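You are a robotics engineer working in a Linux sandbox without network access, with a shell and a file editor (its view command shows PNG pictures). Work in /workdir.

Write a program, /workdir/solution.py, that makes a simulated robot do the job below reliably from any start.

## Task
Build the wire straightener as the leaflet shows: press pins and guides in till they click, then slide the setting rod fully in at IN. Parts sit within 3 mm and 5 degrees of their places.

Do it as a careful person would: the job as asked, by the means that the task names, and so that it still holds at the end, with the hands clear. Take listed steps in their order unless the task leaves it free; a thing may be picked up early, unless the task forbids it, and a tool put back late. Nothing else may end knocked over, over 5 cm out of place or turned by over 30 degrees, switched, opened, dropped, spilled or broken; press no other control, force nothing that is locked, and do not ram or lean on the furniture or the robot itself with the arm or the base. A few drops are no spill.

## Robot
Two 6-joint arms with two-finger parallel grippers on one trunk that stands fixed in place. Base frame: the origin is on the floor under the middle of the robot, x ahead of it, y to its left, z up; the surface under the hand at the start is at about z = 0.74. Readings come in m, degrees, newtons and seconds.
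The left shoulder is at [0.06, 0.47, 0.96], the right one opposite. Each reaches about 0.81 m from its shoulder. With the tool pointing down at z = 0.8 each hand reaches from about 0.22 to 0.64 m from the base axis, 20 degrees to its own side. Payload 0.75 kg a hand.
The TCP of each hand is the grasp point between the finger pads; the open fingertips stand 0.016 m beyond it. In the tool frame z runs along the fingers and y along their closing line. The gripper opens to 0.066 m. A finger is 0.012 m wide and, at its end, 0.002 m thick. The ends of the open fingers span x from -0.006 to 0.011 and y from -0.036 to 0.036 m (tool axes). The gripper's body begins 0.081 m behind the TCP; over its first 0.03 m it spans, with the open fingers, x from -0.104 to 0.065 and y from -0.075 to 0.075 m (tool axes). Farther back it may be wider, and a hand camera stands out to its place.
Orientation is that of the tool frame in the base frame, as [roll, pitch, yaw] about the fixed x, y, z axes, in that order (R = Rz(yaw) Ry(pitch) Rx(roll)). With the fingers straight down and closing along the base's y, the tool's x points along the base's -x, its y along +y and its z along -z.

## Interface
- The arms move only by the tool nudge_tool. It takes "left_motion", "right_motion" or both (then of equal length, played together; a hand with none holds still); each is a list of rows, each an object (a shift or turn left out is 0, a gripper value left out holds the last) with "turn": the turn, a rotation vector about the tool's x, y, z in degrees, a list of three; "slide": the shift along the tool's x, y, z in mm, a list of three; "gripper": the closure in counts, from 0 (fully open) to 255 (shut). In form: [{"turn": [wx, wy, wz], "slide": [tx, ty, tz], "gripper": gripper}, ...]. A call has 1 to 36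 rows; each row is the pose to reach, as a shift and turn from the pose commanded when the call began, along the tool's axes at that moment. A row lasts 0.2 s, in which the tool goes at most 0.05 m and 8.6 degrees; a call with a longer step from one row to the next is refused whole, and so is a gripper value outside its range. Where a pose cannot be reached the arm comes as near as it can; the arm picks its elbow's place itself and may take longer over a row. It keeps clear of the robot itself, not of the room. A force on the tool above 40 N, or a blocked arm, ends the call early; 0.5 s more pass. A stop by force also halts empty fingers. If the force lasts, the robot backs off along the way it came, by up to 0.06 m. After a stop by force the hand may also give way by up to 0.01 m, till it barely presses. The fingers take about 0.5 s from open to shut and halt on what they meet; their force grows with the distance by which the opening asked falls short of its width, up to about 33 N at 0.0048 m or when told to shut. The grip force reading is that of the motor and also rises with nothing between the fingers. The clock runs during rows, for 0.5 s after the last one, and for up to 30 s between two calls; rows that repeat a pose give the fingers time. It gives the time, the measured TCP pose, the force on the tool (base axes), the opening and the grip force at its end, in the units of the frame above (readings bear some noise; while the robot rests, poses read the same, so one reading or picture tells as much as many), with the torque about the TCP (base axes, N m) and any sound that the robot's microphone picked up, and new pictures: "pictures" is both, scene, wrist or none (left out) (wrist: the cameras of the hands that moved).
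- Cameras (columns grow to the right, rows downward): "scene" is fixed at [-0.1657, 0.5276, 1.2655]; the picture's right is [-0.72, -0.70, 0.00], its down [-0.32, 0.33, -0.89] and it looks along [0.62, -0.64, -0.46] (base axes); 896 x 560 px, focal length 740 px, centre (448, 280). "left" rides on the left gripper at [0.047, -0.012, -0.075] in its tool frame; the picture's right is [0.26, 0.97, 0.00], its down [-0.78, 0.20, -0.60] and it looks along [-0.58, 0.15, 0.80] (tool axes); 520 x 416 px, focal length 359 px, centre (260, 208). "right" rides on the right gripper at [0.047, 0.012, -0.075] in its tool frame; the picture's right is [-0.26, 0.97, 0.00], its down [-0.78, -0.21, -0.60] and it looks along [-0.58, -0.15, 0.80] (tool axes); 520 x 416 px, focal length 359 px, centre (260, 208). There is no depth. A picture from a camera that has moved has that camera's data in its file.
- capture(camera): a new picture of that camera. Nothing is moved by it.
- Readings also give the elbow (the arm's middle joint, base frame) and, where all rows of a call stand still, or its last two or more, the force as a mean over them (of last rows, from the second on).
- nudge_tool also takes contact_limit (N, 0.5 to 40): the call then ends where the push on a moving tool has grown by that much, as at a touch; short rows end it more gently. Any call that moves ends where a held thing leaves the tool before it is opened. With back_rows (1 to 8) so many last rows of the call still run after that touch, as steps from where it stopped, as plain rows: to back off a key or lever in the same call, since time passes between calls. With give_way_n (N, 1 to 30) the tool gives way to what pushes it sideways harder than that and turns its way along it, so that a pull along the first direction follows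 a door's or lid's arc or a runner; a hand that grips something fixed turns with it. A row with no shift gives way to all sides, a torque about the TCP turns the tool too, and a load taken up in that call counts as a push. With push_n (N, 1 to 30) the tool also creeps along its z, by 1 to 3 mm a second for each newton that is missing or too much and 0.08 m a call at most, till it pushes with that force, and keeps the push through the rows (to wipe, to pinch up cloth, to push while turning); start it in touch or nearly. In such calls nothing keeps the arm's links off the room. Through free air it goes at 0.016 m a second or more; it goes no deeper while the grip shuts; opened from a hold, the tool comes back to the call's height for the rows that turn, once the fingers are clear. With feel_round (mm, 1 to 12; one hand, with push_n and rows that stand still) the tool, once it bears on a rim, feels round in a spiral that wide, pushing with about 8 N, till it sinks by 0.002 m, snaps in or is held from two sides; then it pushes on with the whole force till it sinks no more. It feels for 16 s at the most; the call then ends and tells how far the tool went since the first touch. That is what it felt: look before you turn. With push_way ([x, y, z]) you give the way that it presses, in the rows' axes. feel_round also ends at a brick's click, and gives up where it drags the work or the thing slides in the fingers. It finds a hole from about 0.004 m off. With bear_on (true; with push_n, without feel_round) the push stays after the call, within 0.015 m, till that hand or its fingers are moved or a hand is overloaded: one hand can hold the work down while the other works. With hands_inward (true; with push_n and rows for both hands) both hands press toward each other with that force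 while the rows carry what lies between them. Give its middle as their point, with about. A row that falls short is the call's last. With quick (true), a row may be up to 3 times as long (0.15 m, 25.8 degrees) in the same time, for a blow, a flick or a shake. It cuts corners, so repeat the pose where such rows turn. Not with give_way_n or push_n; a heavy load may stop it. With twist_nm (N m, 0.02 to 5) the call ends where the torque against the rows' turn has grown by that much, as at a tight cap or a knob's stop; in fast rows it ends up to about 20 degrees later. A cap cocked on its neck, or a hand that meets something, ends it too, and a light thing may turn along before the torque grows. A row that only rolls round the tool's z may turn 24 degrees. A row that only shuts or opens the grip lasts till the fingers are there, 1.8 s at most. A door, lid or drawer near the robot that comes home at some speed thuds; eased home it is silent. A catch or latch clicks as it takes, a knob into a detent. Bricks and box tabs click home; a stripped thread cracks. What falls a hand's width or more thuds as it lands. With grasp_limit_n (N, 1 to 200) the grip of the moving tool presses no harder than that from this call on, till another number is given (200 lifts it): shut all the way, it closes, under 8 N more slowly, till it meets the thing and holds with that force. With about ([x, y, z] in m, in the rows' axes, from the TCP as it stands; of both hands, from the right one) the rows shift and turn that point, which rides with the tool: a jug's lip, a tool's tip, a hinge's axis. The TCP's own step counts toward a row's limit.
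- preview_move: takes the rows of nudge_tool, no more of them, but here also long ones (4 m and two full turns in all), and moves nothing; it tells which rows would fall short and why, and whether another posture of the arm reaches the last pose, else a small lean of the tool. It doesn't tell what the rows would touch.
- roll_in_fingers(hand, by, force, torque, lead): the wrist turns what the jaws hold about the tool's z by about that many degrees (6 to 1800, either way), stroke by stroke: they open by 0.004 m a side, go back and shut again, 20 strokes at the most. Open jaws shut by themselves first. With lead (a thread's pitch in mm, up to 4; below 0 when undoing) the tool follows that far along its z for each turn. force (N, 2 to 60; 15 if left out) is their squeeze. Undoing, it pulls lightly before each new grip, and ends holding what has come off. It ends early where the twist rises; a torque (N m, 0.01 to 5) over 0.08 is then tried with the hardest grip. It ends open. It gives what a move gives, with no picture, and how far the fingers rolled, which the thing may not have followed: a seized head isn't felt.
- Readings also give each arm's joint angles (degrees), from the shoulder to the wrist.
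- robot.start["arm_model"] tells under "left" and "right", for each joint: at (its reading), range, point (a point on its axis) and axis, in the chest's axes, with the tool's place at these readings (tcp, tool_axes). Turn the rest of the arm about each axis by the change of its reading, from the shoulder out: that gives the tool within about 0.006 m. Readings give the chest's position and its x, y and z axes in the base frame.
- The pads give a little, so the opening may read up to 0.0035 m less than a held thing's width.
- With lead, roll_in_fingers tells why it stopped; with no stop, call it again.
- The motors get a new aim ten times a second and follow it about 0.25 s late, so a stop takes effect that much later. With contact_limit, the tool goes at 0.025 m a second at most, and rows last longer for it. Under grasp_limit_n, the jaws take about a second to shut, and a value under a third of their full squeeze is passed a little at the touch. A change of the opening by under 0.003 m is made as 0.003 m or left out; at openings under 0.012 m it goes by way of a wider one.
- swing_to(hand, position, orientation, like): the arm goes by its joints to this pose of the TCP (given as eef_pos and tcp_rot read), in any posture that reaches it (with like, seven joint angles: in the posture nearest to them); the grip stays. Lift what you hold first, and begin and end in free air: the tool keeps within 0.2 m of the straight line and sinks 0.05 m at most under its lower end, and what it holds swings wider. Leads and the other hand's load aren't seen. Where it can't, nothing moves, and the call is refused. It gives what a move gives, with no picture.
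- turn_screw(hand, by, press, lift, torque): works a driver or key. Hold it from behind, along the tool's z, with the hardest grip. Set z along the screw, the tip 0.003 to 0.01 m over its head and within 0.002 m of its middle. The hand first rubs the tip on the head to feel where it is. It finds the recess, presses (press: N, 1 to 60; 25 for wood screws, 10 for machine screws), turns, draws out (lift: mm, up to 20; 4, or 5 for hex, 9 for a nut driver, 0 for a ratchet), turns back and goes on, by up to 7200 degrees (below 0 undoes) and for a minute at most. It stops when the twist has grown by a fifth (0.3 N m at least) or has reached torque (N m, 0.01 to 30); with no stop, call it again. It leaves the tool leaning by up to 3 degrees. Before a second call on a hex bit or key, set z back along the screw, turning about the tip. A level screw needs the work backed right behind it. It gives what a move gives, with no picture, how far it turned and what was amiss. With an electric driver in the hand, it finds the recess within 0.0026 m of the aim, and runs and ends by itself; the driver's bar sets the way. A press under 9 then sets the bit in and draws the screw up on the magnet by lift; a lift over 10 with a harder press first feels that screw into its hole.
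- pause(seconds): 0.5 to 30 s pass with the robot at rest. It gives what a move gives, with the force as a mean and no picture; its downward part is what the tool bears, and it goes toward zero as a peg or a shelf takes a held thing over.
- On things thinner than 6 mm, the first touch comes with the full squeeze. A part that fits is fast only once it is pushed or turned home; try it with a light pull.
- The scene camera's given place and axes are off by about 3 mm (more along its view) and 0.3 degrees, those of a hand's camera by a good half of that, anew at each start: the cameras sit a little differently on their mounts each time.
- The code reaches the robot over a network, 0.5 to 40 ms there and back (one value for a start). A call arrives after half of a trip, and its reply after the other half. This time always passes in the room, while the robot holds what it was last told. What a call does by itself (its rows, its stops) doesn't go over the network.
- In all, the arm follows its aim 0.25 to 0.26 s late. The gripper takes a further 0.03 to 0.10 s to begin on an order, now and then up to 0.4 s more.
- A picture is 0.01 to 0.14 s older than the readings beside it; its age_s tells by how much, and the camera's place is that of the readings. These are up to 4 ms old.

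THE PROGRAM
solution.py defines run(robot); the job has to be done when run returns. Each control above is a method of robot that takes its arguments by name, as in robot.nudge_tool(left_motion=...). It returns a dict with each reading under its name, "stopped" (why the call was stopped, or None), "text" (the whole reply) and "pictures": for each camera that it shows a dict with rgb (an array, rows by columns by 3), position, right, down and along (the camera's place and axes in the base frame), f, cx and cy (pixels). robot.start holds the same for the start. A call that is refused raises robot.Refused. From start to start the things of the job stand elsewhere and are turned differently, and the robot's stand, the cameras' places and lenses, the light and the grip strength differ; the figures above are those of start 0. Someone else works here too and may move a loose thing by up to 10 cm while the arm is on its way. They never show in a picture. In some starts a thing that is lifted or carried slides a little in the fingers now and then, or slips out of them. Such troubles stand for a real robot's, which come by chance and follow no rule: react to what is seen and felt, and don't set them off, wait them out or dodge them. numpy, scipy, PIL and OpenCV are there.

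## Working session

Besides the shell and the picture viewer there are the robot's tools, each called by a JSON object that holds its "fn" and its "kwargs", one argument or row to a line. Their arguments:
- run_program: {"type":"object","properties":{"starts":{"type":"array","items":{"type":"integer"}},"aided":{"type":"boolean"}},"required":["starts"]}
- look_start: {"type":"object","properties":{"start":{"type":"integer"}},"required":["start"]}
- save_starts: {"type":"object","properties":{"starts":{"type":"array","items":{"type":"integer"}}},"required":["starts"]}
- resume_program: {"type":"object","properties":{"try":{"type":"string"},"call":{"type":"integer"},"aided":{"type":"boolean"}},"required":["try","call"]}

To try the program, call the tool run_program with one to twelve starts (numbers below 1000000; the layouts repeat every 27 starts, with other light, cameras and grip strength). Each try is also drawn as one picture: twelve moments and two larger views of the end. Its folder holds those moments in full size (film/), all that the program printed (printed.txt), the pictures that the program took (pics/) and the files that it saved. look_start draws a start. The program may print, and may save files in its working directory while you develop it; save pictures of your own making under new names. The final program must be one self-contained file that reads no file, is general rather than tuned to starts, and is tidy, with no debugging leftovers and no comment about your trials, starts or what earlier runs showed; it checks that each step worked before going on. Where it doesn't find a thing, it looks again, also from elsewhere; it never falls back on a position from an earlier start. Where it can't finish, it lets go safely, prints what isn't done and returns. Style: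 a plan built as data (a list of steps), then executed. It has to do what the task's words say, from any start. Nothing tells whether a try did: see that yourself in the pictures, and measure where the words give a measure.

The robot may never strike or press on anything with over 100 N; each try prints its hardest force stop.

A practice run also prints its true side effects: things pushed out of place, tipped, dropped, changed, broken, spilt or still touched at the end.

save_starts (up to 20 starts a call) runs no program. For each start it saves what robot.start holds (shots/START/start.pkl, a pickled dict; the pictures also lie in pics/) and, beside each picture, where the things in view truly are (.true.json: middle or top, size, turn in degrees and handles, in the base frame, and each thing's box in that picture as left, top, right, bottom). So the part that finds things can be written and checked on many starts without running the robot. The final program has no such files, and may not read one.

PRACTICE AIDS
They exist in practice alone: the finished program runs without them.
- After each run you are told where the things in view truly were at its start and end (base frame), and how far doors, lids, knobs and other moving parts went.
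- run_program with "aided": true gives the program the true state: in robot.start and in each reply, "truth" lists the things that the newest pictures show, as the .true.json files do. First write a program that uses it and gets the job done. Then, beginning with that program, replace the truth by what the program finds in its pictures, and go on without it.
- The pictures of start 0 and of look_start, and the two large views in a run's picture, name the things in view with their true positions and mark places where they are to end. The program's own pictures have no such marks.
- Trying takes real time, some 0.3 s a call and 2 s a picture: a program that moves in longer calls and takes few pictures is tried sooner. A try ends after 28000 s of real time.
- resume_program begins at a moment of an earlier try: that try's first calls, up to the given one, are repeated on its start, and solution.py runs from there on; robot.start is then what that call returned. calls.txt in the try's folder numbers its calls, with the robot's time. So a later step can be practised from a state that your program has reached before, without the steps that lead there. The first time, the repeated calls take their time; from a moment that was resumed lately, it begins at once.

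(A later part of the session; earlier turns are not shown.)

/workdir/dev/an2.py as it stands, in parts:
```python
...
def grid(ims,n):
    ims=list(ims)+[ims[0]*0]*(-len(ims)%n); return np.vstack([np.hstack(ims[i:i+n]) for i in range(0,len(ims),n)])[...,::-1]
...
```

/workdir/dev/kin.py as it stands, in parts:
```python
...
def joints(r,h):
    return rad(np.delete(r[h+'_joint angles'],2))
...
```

View /workdir/dbg/a.png

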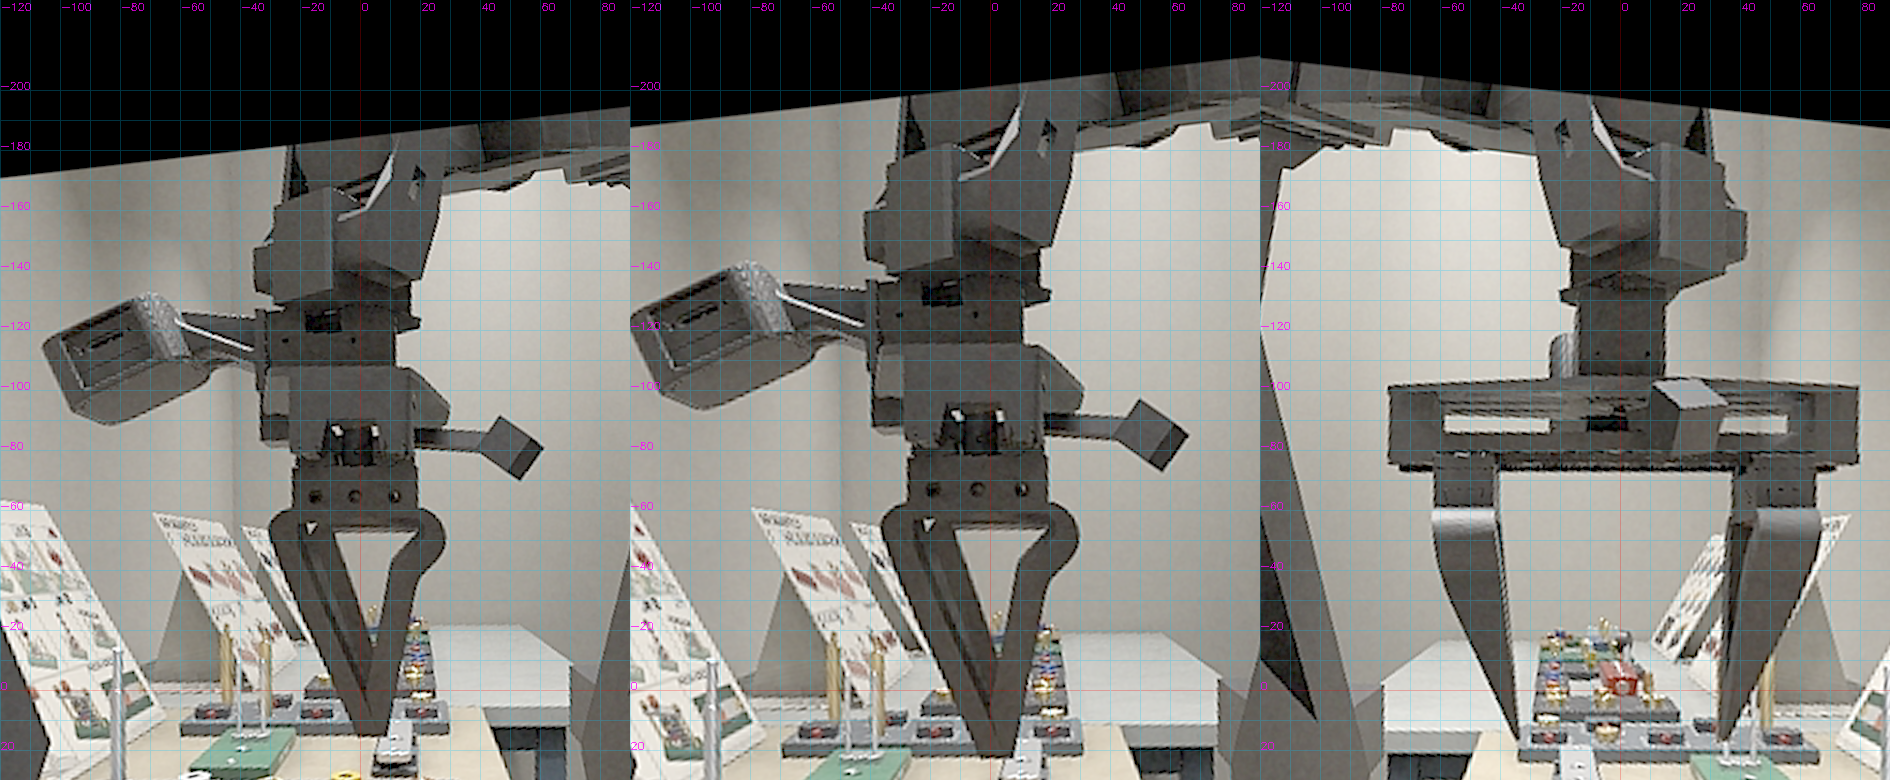

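```bash
cd /workdir; df -h /workdir | tail -1; mkdir -p src; cat > src/a_geometry.py <<'EOF'
"""Builds the wire straightener: bushes, rollers, axle pins, wire guides, setting rod.

The robot first calibrates its arms and cameras on the marks of the two kit trays and
maps the bench.  It then works through a list of steps.  Every step looks at its part,
plans a grip that suits both ends of the move (with a stop on the bench or a change of
hands where none does), measures the part in the fingers, sets it in and checks it.

Lengths are in mm and angles in degrees; poses are 4 x 4 matrices in the base frame.
"""
from dataclasses import dataclass, field
from functools import cached_property

import cv2
import numpy as np
from scipy.spatial import ConvexHull
from scipy.spatial.transform import Rotation

cv2.setNumThreads(1)

X, Y, Z = 0, 1, 2
UP = np.array([0.0, 0.0, 1.0])
BENCH = 740.0


class Setback(Exception):
    """A move did not go as planned; the step has to look again and start over."""


# ------------------------------------------------------------------ geometry

def turn(axis, angle):
    """Rotations about one coordinate axis."""
    angle = np.radians(angle)
    pose = np.tile(np.eye(4), np.shape(angle) + (1, 1))
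    i, j = (axis + 1) % 3, (axis + 2) % 3
    pose[..., i, i] = pose[..., j, j] = np.cos(angle)
    pose[..., j, i] = np.sin(angle)
    pose[..., i, j] = -np.sin(angle)
    return pose


def shift(x=0.0, y=0.0, z=0.0):
    """Translations."""
    offset = np.stack(np.broadcast_arrays(x, y, z), -1)
    pose = np.tile(np.eye(4), offset.shape[:-1] + (1, 1))
    pose[..., :3, 3] = offset
    return pose


def twist(motion):
    """Poses from a shift and a rotation vector, six numbers each."""
    motion = np.asarray(motion, float)
    pose = shift(motion[..., 0], motion[..., 1], motion[..., 2])
    turns = Rotation.from_rotvec(motion[..., 3:].reshape(-1, 3), degrees=True)
    pose[..., :3, :3] = turns.as_matrix().reshape(motion.shape[:-1] + (3, 3))
    return pose


def untwist(pose):
    """The six numbers of poses."""
    turns = Rotation.from_matrix(pose[..., :3, :3].reshape(-1, 3, 3)).as_rotvec(degrees=True)
    return np.concatenate([pose[..., :3, 3], turns.reshape(pose.shape[:-2] + (3,))], -1)


def invert(pose):
    result = np.zeros_like(pose)
    result[..., :3, :3] = np.swapaxes(pose[..., :3, :3], -1, -2)
    result[..., :3, 3:] = -result[..., :3, :3] @ pose[..., :3, 3:]
    result[..., 3, 3] = 1.0
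    return result


def carry(pose, points):
    """Points of a frame, seen from outside it."""
    return points @ np.swapaxes(pose[..., :3, :3], -1, -2) + pose[..., None, :3, 3]


def place_of(pose):
    return pose[..., :3, 3]


def moved(pose, offset):
    """Poses shifted along the base axes."""
    offset = np.asarray(offset, float)
    return shift(offset[..., 0], offset[..., 1], offset[..., 2]) @ pose


def flat_pose(x, y, z, yaw):
    return shift(x, y, z) @ turn(Z, yaw)


def heading(vector):
    return np.degrees(np.arctan2(vector[..., 1], vector[..., 0]))


def length(vector):
    return np.linalg.norm(vector, axis=-1)


def unit(vector):
    return vector / (length(vector)[..., None] + 1e-12)


def angle_between(a, b):
    return np.degrees(np.arccos(np.clip((unit(a) * unit(b)).sum(-1), -1, 1)))


def wrapped(angle):
    return (angle + 180.0) % 360.0 - 180.0


def combinations(*ranges):
    """Every combination of the values, as one flat array per range."""
    return [grid.ravel() for grid in np.meshgrid(*ranges, indexing="ij")]


class Solid:
    """A convex body, for tests of clearance and of sight."""

    def __init__(self, corners, planes=None):
        self.corners = np.asarray(corners, float)
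        if planes is None:
            planes = np.unique(ConvexHull(self.corners).equations.round(5), axis=0)
        self.planes = planes
        self.centre = self.corners.mean(0)
        self.radius = length(self.corners - self.centre).max()

    def at(self, pose):
        return Solid(carry(pose, self.corners), self.planes @ invert(pose))

    def distance(self, points):
        """How far points lie outside; never more than the true distance."""
        return (points @ self.planes[:, :3].T + self.planes[:, 3]).max(-1)

    def hides(self, eye, points, grow=0.0):
        """Which points the body hides from the eye."""
        start = points @ self.planes[:, :3].T + self.planes[:, 3] - grow
        rate = (eye - points) @ self.planes[:, :3].T
        crossing = -start / np.where(abs(rate) < 1e-9, 1e-9, rate)
        enter = np.where(rate < -1e-9, crossing, 0.0).max(-1)
        leave = np.where(rate < -1e-9, 1.0, crossing).min(-1)
        return np.maximum(enter, 0.0) < np.minimum(leave, 1.0)


def box(xs, ys, zs):
    return Solid(np.stack(combinations(xs, ys, zs), -1))


def drum(radius, zs, sides=16):
    angle, z = combinations(np.arange(sides) * 2 * np.pi / sides, zs)
    return Solid(np.stack([radius * np.cos(angle), radius * np.sin(angle), z], -1))


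def solve(residuals, spread, start=None, tolerance=0.5, rounds=4):
    """Robust least squares about zero with the given prior spreads.

    `residuals` maps rows of unknowns to rows of residuals in pixels.
    Returns the unknowns, their covariance and the last residuals.
    """
    spread = np.asarray(spread, float)
    x = np.zeros(len(spread)) if start is None else np.array(start, float)
    probes = np.vstack([np.zeros(len(x)), 0.01 * np.eye(len(x))])
    for _ in range(rounds):
        values = residuals(x + probes)
        now, slopes = values[0], (values[1:] - values[0]) / 0.01
        weights = 1.0 / (tolerance ** 2 + now ** 2)
        information = (slopes * weights) @ slopes.T + np.diag(spread ** -2)
        step = np.linalg.solve(information, slopes @ (weights * now) + x / spread ** 2)
        x -= step
    return x, np.linalg.inv(information), now - step @ slopes

EOF
cat > src/b_arm.py <<'EOF'

# ------------------------------------------------------------------ the arms

OPEN = 66.0
JOINT_RANGE = np.array([[-60, 110], [-60, 68], [24, 150], [-125, 125], [14, 118], [-170, 170]])
ERROR_SPREAD = np.array([0.6, 0.8, 0.8, 2.5, 2.5, 2.5,       # joint zeros
                         5.0, 5.0, 5.0, 0.5, 0.5, 0.5,       # the arm's foot
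                         1.2, 1.2, 1.0, 0.25, 0.25, 0.25])   # the camera's mount
BENCH_MIDDLE = shift(480.0, 0.0, BENCH)

# Sections of a finger from its tip back: z, lowest and highest x, inner and outer y.
FINGER = np.array([[16, -2, 8.5, 0, 2.5], [0, -7, 11.5, 0.5, 9], [-35, -22, 19, 2.5, 25],
                   [-50, -31, 28, 3, 29], [-76, -31, 28, 3, 29]])
FINGER_PIECES = [[Solid([[x, side * y, z] for z, x0, x1, y0, y1 in sections
                         for x in (x0, x1) for y in (y0, y1)])
                  for sections in (FINGER[:3], FINGER[2:])] for side in (1, -1)]


def read_pose(reply, hand):
    pose = shift(*(1000.0 * np.array(reply[hand + "_eef_pos"])))
    pose[:3, :3] = Rotation.from_euler("xyz", reply[hand + "_tcp_rot"], degrees=True).as_matrix()
    return pose


def given_camera(picture):
    pose = shift(*(1000.0 * np.array(picture["position"])))
    axes = np.stack([picture["right"], picture["down"], picture["along"]], -1)
    pose[:3, :3] = Rotation.from_matrix(axes).as_matrix()
    return pose


def lattice(xs, ys, zs):
    return np.stack(combinations(xs, ys, zs), -1).astype(float)


class Arm:
    """Kinematics and shape of one arm, with the errors that calibration finds."""

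    def __init__(self, hand, start):
        self.hand = hand
        self.sign = 1 if hand == "right" else -1
        model = start["arm_model"][hand]
        points = 1000.0 * np.array(model["point"])
        self.shoulder = points[1] + 1000.0 * np.array(start["chest position"])
        upper = points[3] - points[1]
        self.upper = length(upper)
        self.crook = angle_between(upper, UP) - model["at"][1]
        self.fore = length(points[5] - points[3])
        self.reach = length(1000.0 * np.array(model["tcp"]) - points[5])
        self.mount = invert(read_pose(start, hand)) @ given_camera(start["pictures"][hand])
        self.errors = np.zeros(18)
        near, far = sorted([-2 * self.sign, 30 * self.sign])
        self.body = [box((-35, 26), (-76, 76), (-112, -74)),
                     Solid([[x, y, z] for y in (near, far) for x, z in
                            ((20, -82), (20, -90), (51, -71), (65, -84), (50, -98))]),
                     Solid([[x, y, z] for y in (-25, 25) for x, z in
                            ((-35, -105), (-35, -130), (-94, -87), (-110, -116), (-70, -137))]),
                     box((-42, 25), (-25, 25), (-200, -112))]
        self.body_points = np.vstack([lattice((-35, 26), np.linspace(-76, 76, 11), (-74, -112)),
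                                      lattice((-94, -65), (-25, -8, 8, 25), (-87,)),
                                      lattice((51,), np.linspace(near, far, 3), (-71,)),
                                      *[solid.corners for solid in self.body[1:]]])
        self.joints = np.zeros(6)
        self.command = np.zeros(6)
        self.opening = OPEN

    def frames(self, q):
        """Frames of the upper arm, the forearm and the tool for joint angles."""
        waist = shift(*self.shoulder) @ turn(Z, self.sign * q[..., 0])
        upper = waist @ turn(Y, q[..., 1] + self.crook)
        fore = upper @ shift(z=self.upper) @ turn(Y, q[..., 2] - self.crook)
        wrist = fore @ shift(z=self.fore) @ turn(Z, self.sign * q[..., 3]) @ turn(Y, q[..., 4])
        return upper, fore, wrist @ turn(Z, self.sign * q[..., 5]) @ shift(z=self.reach)

    def nominal(self, q):
        """The tool pose that the robot reads at these joint angles."""
        return self.frames(q)[2]

    def nominal_joints(self, pose):
        """Joint angles for poses as the robot reads them; NaN where out of reach."""
        wrist = place_of(pose) - self.reach * pose[..., :3, Z] - self.shoulder
        cosine = ((wrist ** 2).sum(-1) - self.upper ** 2 - self.fore ** 2) / (2 * self.upper * self.fore)
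        bend = np.arccos(np.where(abs(cosine) <= 1, cosine, np.nan))
        lean = np.degrees(np.arctan2(length(wrist[..., :2]), wrist[..., 2])
                          - np.arctan2(self.fore * np.sin(bend), self.upper + self.fore * cosine))
        bend = np.degrees(bend)
        rest = invert(turn(Z, heading(wrist)) @ turn(Y, lean + bend)) @ pose
        return np.stack([self.sign * heading(wrist), lean - self.crook, bend + self.crook,
                         self.sign * heading(rest[..., :3, Z]),
                         np.degrees(np.arccos(np.clip(rest[..., 2, 2], -1, 1))),
                         self.sign * np.degrees(np.arctan2(rest[..., 2, 1], -rest[..., 2, 0]))], -1)

    @staticmethod
    def foot(errors):
        return BENCH_MIDDLE @ twist(errors[..., 6:12]) @ invert(BENCH_MIDDLE)

    def tool(self, q=None, errors=None):
        """Where the tool truly is at these readings."""
        q = self.joints if q is None else q
        errors = self.errors if errors is None else errors
        return self.foot(errors) @ self.nominal(q + errors[..., :6])

    def camera(self, q=None, errors=None):
        errors = self.errors if errors is None else errors
        return self.tool(q, errors) @ self.lens(errors)

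    def lens(self, errors=None):
        """The camera's pose in the tool frame."""
        return self.mount @ twist((self.errors if errors is None else errors)[..., 12:])

    def joints_for(self, pose):
        """Readings at which the tool truly has these poses."""
        return self.nominal_joints(invert(self.foot(self.errors)) @ pose) - self.errors[:6]

    @staticmethod
    def leeway(q):
        """Degrees left to the nearest end of the working range; negative beyond it."""
        room = np.minimum(q - JOINT_RANGE[:, 0], JOINT_RANGE[:, 1] - q).min(-1)
        return np.nan_to_num(room, nan=-99.0)

    def jacobian(self, q):
        """Tool motion (mm and degrees, base axes) per degree of each joint."""
        poses = self.tool(q + 0.01 * np.vstack([np.zeros(6), np.eye(6)]))
        turns = untwist(poses[1:] @ invert(poses[0]))[:, 3:]
        return np.hstack([place_of(poses[1:]) - place_of(poses[0]), turns]).T / 0.01

    @staticmethod
    def finger_points(opening):
        """Points on the edges of both fingers, in the tool frame."""
        zs = np.array([16, 12, 8, 4, 0, -6, -13, -22, -35, -50, -62])
        x0, x1, y0, y1 = (np.interp(-zs, -FINGER[:, 0], FINGER[:, k]) for k in range(1, 5))
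        return np.vstack([np.stack([x, side * (opening / 2 + y), zs], -1) for side in (1, -1)
                          for x, y in ((x0, y0), (x1, y0), (x0, y1), (x1, y1), ((x0 + x1) / 2, y1))])

    def fingers(self, opening):
        """The fingers as solids in the tool frame."""
        return [piece.at(shift(y=side * opening / 2))
                for side, pieces in zip((1, -1), FINGER_PIECES) for piece in pieces]

    def link_points(self, q):
        """Points along the middle of the arm's links."""
        upper, fore, _ = self.frames(q + self.errors[:6])
        steps = np.linspace(0.2, 1.0, 5)[:, None] * UP
        return np.concatenate([carry(upper, steps * self.upper), carry(fore, steps * self.fore)], -2)

    def solids(self, q=None):
        """The whole arm as solids in the base frame."""
        q = self.joints if q is None else q
        upper, fore, _ = self.frames(q + self.errors[:6])
        tool = self.tool(q)
        return ([solid.at(tool) for solid in self.fingers(self.opening) + self.body]
                + [LINK.at(upper), LINK.at(fore)])


LINK = box((-45, 45), (-45, 45), (-30, 335))

EOF
cat > src/c_view.py <<'EOF'

# ------------------------------------------------------------------ pictures

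def sample(image, pixels):
    """Bilinear samples of an image; zero outside it."""
    flat = pixels.reshape(-1, 2).astype(np.float32)
    count = len(flat)
    flat = np.vstack([flat, np.zeros((-count % 1024 or 1024, 2), np.float32)])
    values = cv2.remap(image, flat.reshape(-1, 1024, 2), None, cv2.INTER_LINEAR)
    return values.reshape(len(flat), -1)[:count].reshape(pixels.shape[:-1] + image.shape[2:])


def blur(image, sigma):
    return cv2.GaussianBlur(image, (0, 0), sigma)


class View:
    """One picture with its camera and with what stood in its way."""

    def __init__(self, picture, pose, arm=None):
        self.rgb = np.ascontiguousarray(picture["rgb"])
        self.focal = float(picture["f"])
        self.centre = np.array([picture["cx"], picture["cy"]]) - 0.5
        self.size = np.array(self.rgb.shape[1::-1])
        self.pose = pose
        self.arm = arm
        self.joints = None if arm is None else arm.joints.copy()
        self.blockers = []

    @property
    def eye(self):
        return place_of(self.pose)

    def project(self, points, pose=None):
        local = carry(invert(self.pose if pose is None else pose), points)
        return local[..., :2] / np.maximum(local[..., 2:], 1.0) * self.focal + self.centre

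    def shows(self, points, others=(), border=3):
        """Which points lie in the picture with nothing in front of them."""
        pixels = self.project(points)
        seen = ((pixels > border) & (pixels < self.size - 1 - border)).all(-1)
        if not seen.any():
            return seen
        middle = points[seen].mean(0)
        extent = length(points[seen] - middle).max()
        ray = self.eye - middle
        for solids, grow in ((self.blockers, 0.7), (others, -0.3)):
            for solid in solids:
                along = np.clip((solid.centre - middle) @ ray / (ray @ ray), 0, 1)
                if length(solid.centre - middle - along * ray) < solid.radius + extent + 1:
                    seen[seen] = ~solid.hides(self.eye, points[seen], grow)
        return seen

    def normals(self, points, tangents, pose=None):
        """Pixels of edge points and the directions across the edge there."""
        pixels = self.project(points, pose)
        along = unit(self.project(points + 0.1 * tangents, pose) - pixels)
        return pixels, np.stack([along[..., 1], -along[..., 0]], -1)

    @cached_property
    def marks(self):
        """How much each pixel looks like a thin white line on blue."""
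        smooth = blur(self.rgb.astype(np.float32), 0.8)
        ground = cv2.morphologyEx(smooth, cv2.MORPH_OPEN, np.ones((7, 7), np.uint8))
        blue = (ground[..., 2] + 5) > 1.15 * (ground[..., 0] + 5)
        return np.minimum(np.log((smooth[..., 0] + 8) / (ground[..., 0] + 8)), 0.8) * blue

    def forget(self):
        """Frees the images derived from the picture."""
        for name in ("marks", "tones", "grain", "hues"):
            self.__dict__.pop(name, None)


def crest(profiles, offsets):
    """Place and height of the highest crest in each profile; height zero where there is none."""
    inner = profiles[:, 1:-1]
    crests = np.where((inner >= profiles[:, :-2]) & (inner > profiles[:, 2:]), inner, 0.0)
    best = crests.argmax(1)
    rows = np.arange(len(profiles))
    before, top, after = (profiles[rows, best + k] for k in range(3))
    between = 0.5 * (before - after) / np.minimum(before - 2 * top + after, -1e-9)
    return offsets[best + 1] + np.clip(between, -1, 1) * (offsets[1] - offsets[0]), crests[rows, best]


def circle(x, y, z, radius, count):
    """Points and tangents of a level circle."""
    angle = (np.arange(count) + 0.5) * 2 * np.pi / count
    cos, sin, zero = np.cos(angle), np.sin(angle), np.zeros(count)
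    return np.stack([x + radius * cos, y + radius * sin, z + zero, -sin, cos, zero], -1)


def line(a, b, count):
    """Points and tangents of a straight edge, clear of its ends."""
    a, b = np.array(a, float), np.array(b, float)
    points = a + (np.arange(count)[:, None] + 0.7) / (count + 0.4) * (b - a)
    return np.hstack([points, np.tile(unit(b - a), (count, 1))])


def rectangle(x, y, z, half_x, half_y, step):
    corners = [(x + i * half_x, y + j * half_y, z) for i, j in ((1, 1), (-1, 1), (-1, -1), (1, -1))]
    return np.vstack([line(a, b, max(2, round(length(np.subtract(a, b)) / step)))
                      for a, b in zip(corners, corners[1:] + corners[:1])])


def posed(pose, edges):
    """Points and tangents of edges, carried by a pose."""
    return carry(pose, edges[:, :3]), edges[:, 3:6] @ np.swapaxes(pose[..., :3, :3], -1, -2)

EOF
cat > src/d_calib.py <<'EOF'

# ------------------------------------------------------------------ calibration

TRAY_TOP = BENCH + 16.0
TRAY_SIZES = ((150.0, 66.0), (124.0, 66.0))
PIN_SOCKETS = [(62.0 * i, 33.0 * j) for i, j in ((0.5, 1), (-0.5, 1), (-1.5, 1), (-0.5, -1), (-1.5, -1))]
TRAY_MARKS = (
    np.vstack([circle(60 * i, 33 * j, 0, 19.23 if (i % 2 == 0) == (j > 0) else 10.18, 24)
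               for i in range(-2, 3) for j in (-1, 1)]),
    np.vstack([circle(x, y, 0, 13.2, 24) for x, y in PIN_SOCKETS]
              + [rectangle(62 * i, 33 * j, 0, 11.3, 8.25, 4) for i, j in ((1.5, 1), (0.5, -1))]))


def find_trays(views):
    """Places (x, y, yaw) of the two kit trays from their marks, or None."""
    step = 2.0
    xs, ys = np.arange(100.0, 850.0, step), np.arange(-700.0, 700.0, step)
    plane = lattice(xs, ys, [TRAY_TOP])
    lines = np.max([sample(view.marks, view.project(plane)) for view in views], 0)
    lines = blur(np.minimum(lines, 0.4).reshape(len(xs), len(ys)), 1.0)
    lines -= blur(lines, 4.0)
    places = []
    for marks in TRAY_MARKS:
        best, place = 0.0, None
        for yaw in np.arange(-45.0, 45.1, 1.5):
            stencil = np.zeros((171, 171), np.float32)
            cells = np.rint(carry(turn(Z, yaw), marks[:, :3])[:, :2] / step).astype(int) + 85
            stencil[cells[:, 0], cells[:, 1]] = 1.0 / len(cells)
            match = cv2.filter2D(lines, -1, stencil, borderType=cv2.BORDER_CONSTANT)
            i, j = np.unravel_index(match.argmax(), match.shape)
            if match[i, j] > best:
                best, place = match[i, j], (xs[i], ys[j], yaw)
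        if best < 0.02:
            return None
        places.append(place)
    return np.array(places)


class Calibration:
    """Fits joint zeros, arm feet, camera mounts and tray places to sightings of the marks."""

    SPREAD = np.concatenate([ERROR_SPREAD, ERROR_SPREAD, [3, 3, 3, 0.3, 0.3, 0.3], [4, 4, 2] * 2])

    def __init__(self, arms, scene_pose, trays):
        self.arms, self.given_scene, self.rough_trays = arms, scene_pose, trays
        self.values = np.zeros(len(self.SPREAD))
        self.covariance = np.diag(self.SPREAD ** 2.0)
        self.sightings = {}

    def tray_poses(self, values=None):
        values = self.values if values is None else values
        places = self.rough_trays + values[..., 42:].reshape(values.shape[:-1] + (2, 3))
        return flat_pose(places[..., 0], places[..., 1], TRAY_TOP, places[..., 2])

    def scene_pose(self, values=None):
        return self.given_scene @ twist((self.values if values is None else values)[..., 36:42])

    def camera(self, view, values):
        if view.arm is None:
            return self.scene_pose(values)
        first = 18 * self.arms.index(view.arm)
        return view.arm.camera(view.joints, values[..., first:first + 18])

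    def mark_points(self, values):
        trays = self.tray_poses(values)
        pairs = [posed(trays[..., k, :, :], marks) for k, marks in enumerate(TRAY_MARKS)]
        return tuple(np.concatenate(arrays, -2) for arrays in zip(*pairs))

    def sight(self, view, values, reach):
        """The marks found within `reach` pixels of where these values put them."""
        pixels, normals = view.normals(*self.mark_points(values), self.camera(view, values))
        offsets = np.arange(-reach, reach + 0.1, 0.5)
        profiles = sample(view.marks, pixels[:, None] + offsets[:, None] * normals[:, None])
        offset, height = crest(cv2.GaussianBlur(profiles, (7, 1), 1.5), offsets)
        found = height > 0.15
        return found, (pixels + offset[:, None] * normals)[found], normals[found]

    def misfit(self, sightings, values):
        points = self.mark_points(values)[0]
        return np.concatenate([
            ((view.project(points[..., found, :], self.camera(view, values)) - pixels) * normals).sum(-1)
            for view, (found, pixels, normals) in sightings.items()], -1)

    def add(self, view):
        """Finds the marks in a new picture, within what is still uncertain, and refits."""
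        root = 2.0 * np.linalg.cholesky(self.covariance)
        draws = np.random.default_rng(0).normal(size=(1500, len(self.values))) * 0.6
        draws[:300] *= np.linspace(0, 1, 300)[:, None]
        guesses = self.values + draws @ root.T
        points = self.mark_points(self.values)[0][::2]
        scores = sample(blur(view.marks, 3.0), view.project(points, self.camera(view, guesses))).sum(1)
        best, sighting = 40, None
        for draw in draws[np.argsort(-scores)[:4]]:
            for reach in (10, 6, 3, 2.5):
                seen = {view: self.sight(view, self.values + root @ draw, reach)}
                draw, _, misfit = solve(lambda rows: self.misfit(seen, self.values + rows @ root.T),
                                        np.ones(len(draw)), draw, reach / 5, 2)
            if (abs(misfit) < 0.5).sum() > best:
                best, sighting = (abs(misfit) < 0.5).sum(), seen
                start = self.values + root @ draw
        if sighting is not None:
            self.sightings.update(sighting)
            self.refit(start, 2)
        return sighting is not None

    def refit(self, start, rounds):
        self.values, self.covariance, misfit = solve(
            lambda rows: self.misfit(self.sightings, rows), self.SPREAD, start, 0.5, rounds)
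        for k, arm in enumerate(self.arms):
            arm.errors = self.values[18 * k:18 * k + 18]
        return misfit

    def polish(self, views):
        """Sights all pictures anew with the fitted values and gives them their true poses."""
        self.sightings = {view: self.sight(view, self.values, 2.5) for view in views}
        misfit = self.refit(self.values, 4)
        for view in views:
            view.pose = self.camera(view, self.values)
        return np.median(abs(misfit))

EOF
cat > dev/build.py <<'EOF'
import glob,sys
def source(skip=()):
    return ''.join(open(f).read() for f in sorted(glob.glob('/workdir/src/*.py')) if not any(s in f for s in skip)).rstrip()+'\n'
if __name__=='__main__':
    open('/workdir/dev/lib.py','w').write(source())
EOF
python3 dev/build.py
cat > dev/t1.py <<'EOF'
from lib import *
import pickle,time
np.set_printoptions(linewidth=200,suppress=True,precision=2)
for s in list(range(29))+[54]:
    t=time.time(); st=pickle.load(open(f'/workdir/shots/{s}/start.pkl','rb'))
    arms=[Arm(h,st) for h in('left','right')]
    p=st['pictures']['scene']; v=View(p,given_camera(p)); tr=find_trays([v])
    if tr is None: print(s,None); continue
    c=Calibration(arms,v.pose,tr); ok=[c.add(v)]; vs=[v]
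    for a in arms:
        a.joints=a.nominal_joints(read_pose(st,a.hand)); w=View(st['pictures'][a.hand],a.camera(),a); ok.append(c.add(w)); vs.append(w)
    print(s,tr.ravel(),[int(c.sightings[w][0].sum()) if w in c.sightings else 0 for w in vs],'%.2f'%c.polish(vs),'%.1fs'%(time.time()-t))
EOF
export OMP_NUM_THREADS=1 OPENBLAS_NUM_THREADS=1; python3 dev/t1.py
```

```text
/dev/vda        252G  1.9G   80G   3% /
0 [ 492.  186.    0.  480. -198.   -3.] [362, 219, 151] 0.07 5.4s
1 [ 492.  138.    0.  476. -242.    0.] [196, 219, 140] 0.07 5.1s
2 [ 444.  134.    0.  428. -250.    0.] [365, 207, 152] 0.08 4.9s
3 [ 504.  238.    0.  484. -146.    0.] [344, 161, 145] 0.06 4.8s
4 [ 494.  132.    0.  478. -250.    0.] [306, 222, 139] 0.07 4.8s
5 [ 508.    88.    -1.5  480.  -296.     0. ] [276, 222, 131] 0.07 5.2s
6 [ 494.   232.     0.   512.  -176.   -10.5] [282, 227, 140] 0.07 4.9s
7 [456. 354.   3. 470. -48.   0.] [275, 211, 65] 0.08 4.9s
8 [ 438.  182.    0.  422. -192.    0.] [366, 154, 105] 0.08 5.2s
9 [ 488.  184.    0.  474. -194.    0.] [328, 229, 145] 0.07 5.0s
10 [ 496.   240.     0.   498.  -176.    10.5] [242, 225, 125] 0.06 4.9s
11 [ 482.   152.    -3.   492.  -240.    -1.5] [331, 186, 133] 0.09 5.0s
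12 [ 494.  240.    0.  520. -170.   -6.] [330, 219, 90] 0.08 5.1s
13 [ 434.  196.    0.  418. -178.    0.] [285, 137, 90] 0.09 5.0s
14 [ 490.  184.    0.  474. -196.    0.] [195, 201, 56] 0.07 5.2s
15 [ 498.  134.    0.  480. -246.    0.] [321, 230, 141] 0.07 5.0s
16 [ 488.  184.    0.  474. -196.    0.] [265, 206, 145] 0.07 4.9s
17 [488. 330.   0. 474. -52.   0.] [367, 240, 121] 0.07 5.0s
18 [ 434.  184.    0.  420. -196.    0.] [321, 83, 43] 0.07 4.9s
19 [ 486.  242.    0.  470. -134.    0.] [343, 218, 134] 0.06 4.9s
20 [ 484.   38.    0.  470. -344.    0.] [341, 203, 140] 0.06 5.0s
21 [ 452.   208.    -1.5  424.  -190.     0. ] [277, 240, 124] 0.07 5.1s
22 [ 494.  174.    0.  478. -202.    0.] [335, 200, 134] 0.07 5.0s
23 [ 492.  134.    0.  514. -280.   -3.] [330, 211, 143] 0.08 5.1s
24 [ 492.  190.    0.  478. -190.    0.] [272, 204, 126] 0.07 5.1s
25 [ 504.   230.     0.   502.  -192.    -7.5] [369, 235, 141] 0.07 5.1s
26 [ 440.  238.    0.  426. -142.    0.] [279, 172, 132] 0.06 5.2s
27 [ 486.   178.     0.   476.  -202.    -1.5] [360, 165, 152] 0.08 5.5s
28 [ 488.  126.    0.  474. -252.    0.] [341, 173, 138] 0.08 5.1s
54 [ 482.   178.     0.   474.  -200.    -1.5] [346, 215, 127] 0.09 5.5s
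```

```bash
cd /workdir; ls; ls src dev runs dbg; wc -l src/* dev/*
```

```text
dbg
dev
mont.py
pics
rect.py
runs
shots
solution.py
src
start0
dbg:
C.pkl
a.png
b.png
cal14.pkl
cal21.pkl
cal6.pkl
cal9.pkl
calb14.pkl
calb21.pkl
calb6.pkl
calb9.pkl
load.txt
m0.png
m1.png
m2.png
p21.png
p6.png

dev:
__pycache__
an1.py
an2.py
an3.py
an4.py
build.py
cal0.py
cal1.py
cal2.py
kin.py
lib.py
mkcal.py
rig.py
t1.py

runs:
003_start8
004_start6
005_start14
005_start21
005_start6
005_start9
006_start9
007_start21
007_start6

src:
a_geometry.py
b_arm.py
c_view.py
d_calib.py
    171 src/a_geometry.py
    156 src/b_arm.py
    108 src/c_view.py
    120 src/d_calib.py
      0 dev/__pycache__
     17 dev/an1.py
     13 dev/an2.py
      9 dev/an3.py
     18 dev/an4.py
      5 dev/build.py
     88 dev/cal0.py
     31 dev/cal1.py
     53 dev/cal2.py
     38 dev/kin.py
    554 dev/lib.py
     20 dev/mkcal.py
     42 dev/rig.py
     12 dev/t1.py
   1455 totalwc: dev/__pycache__: Is a directory
```

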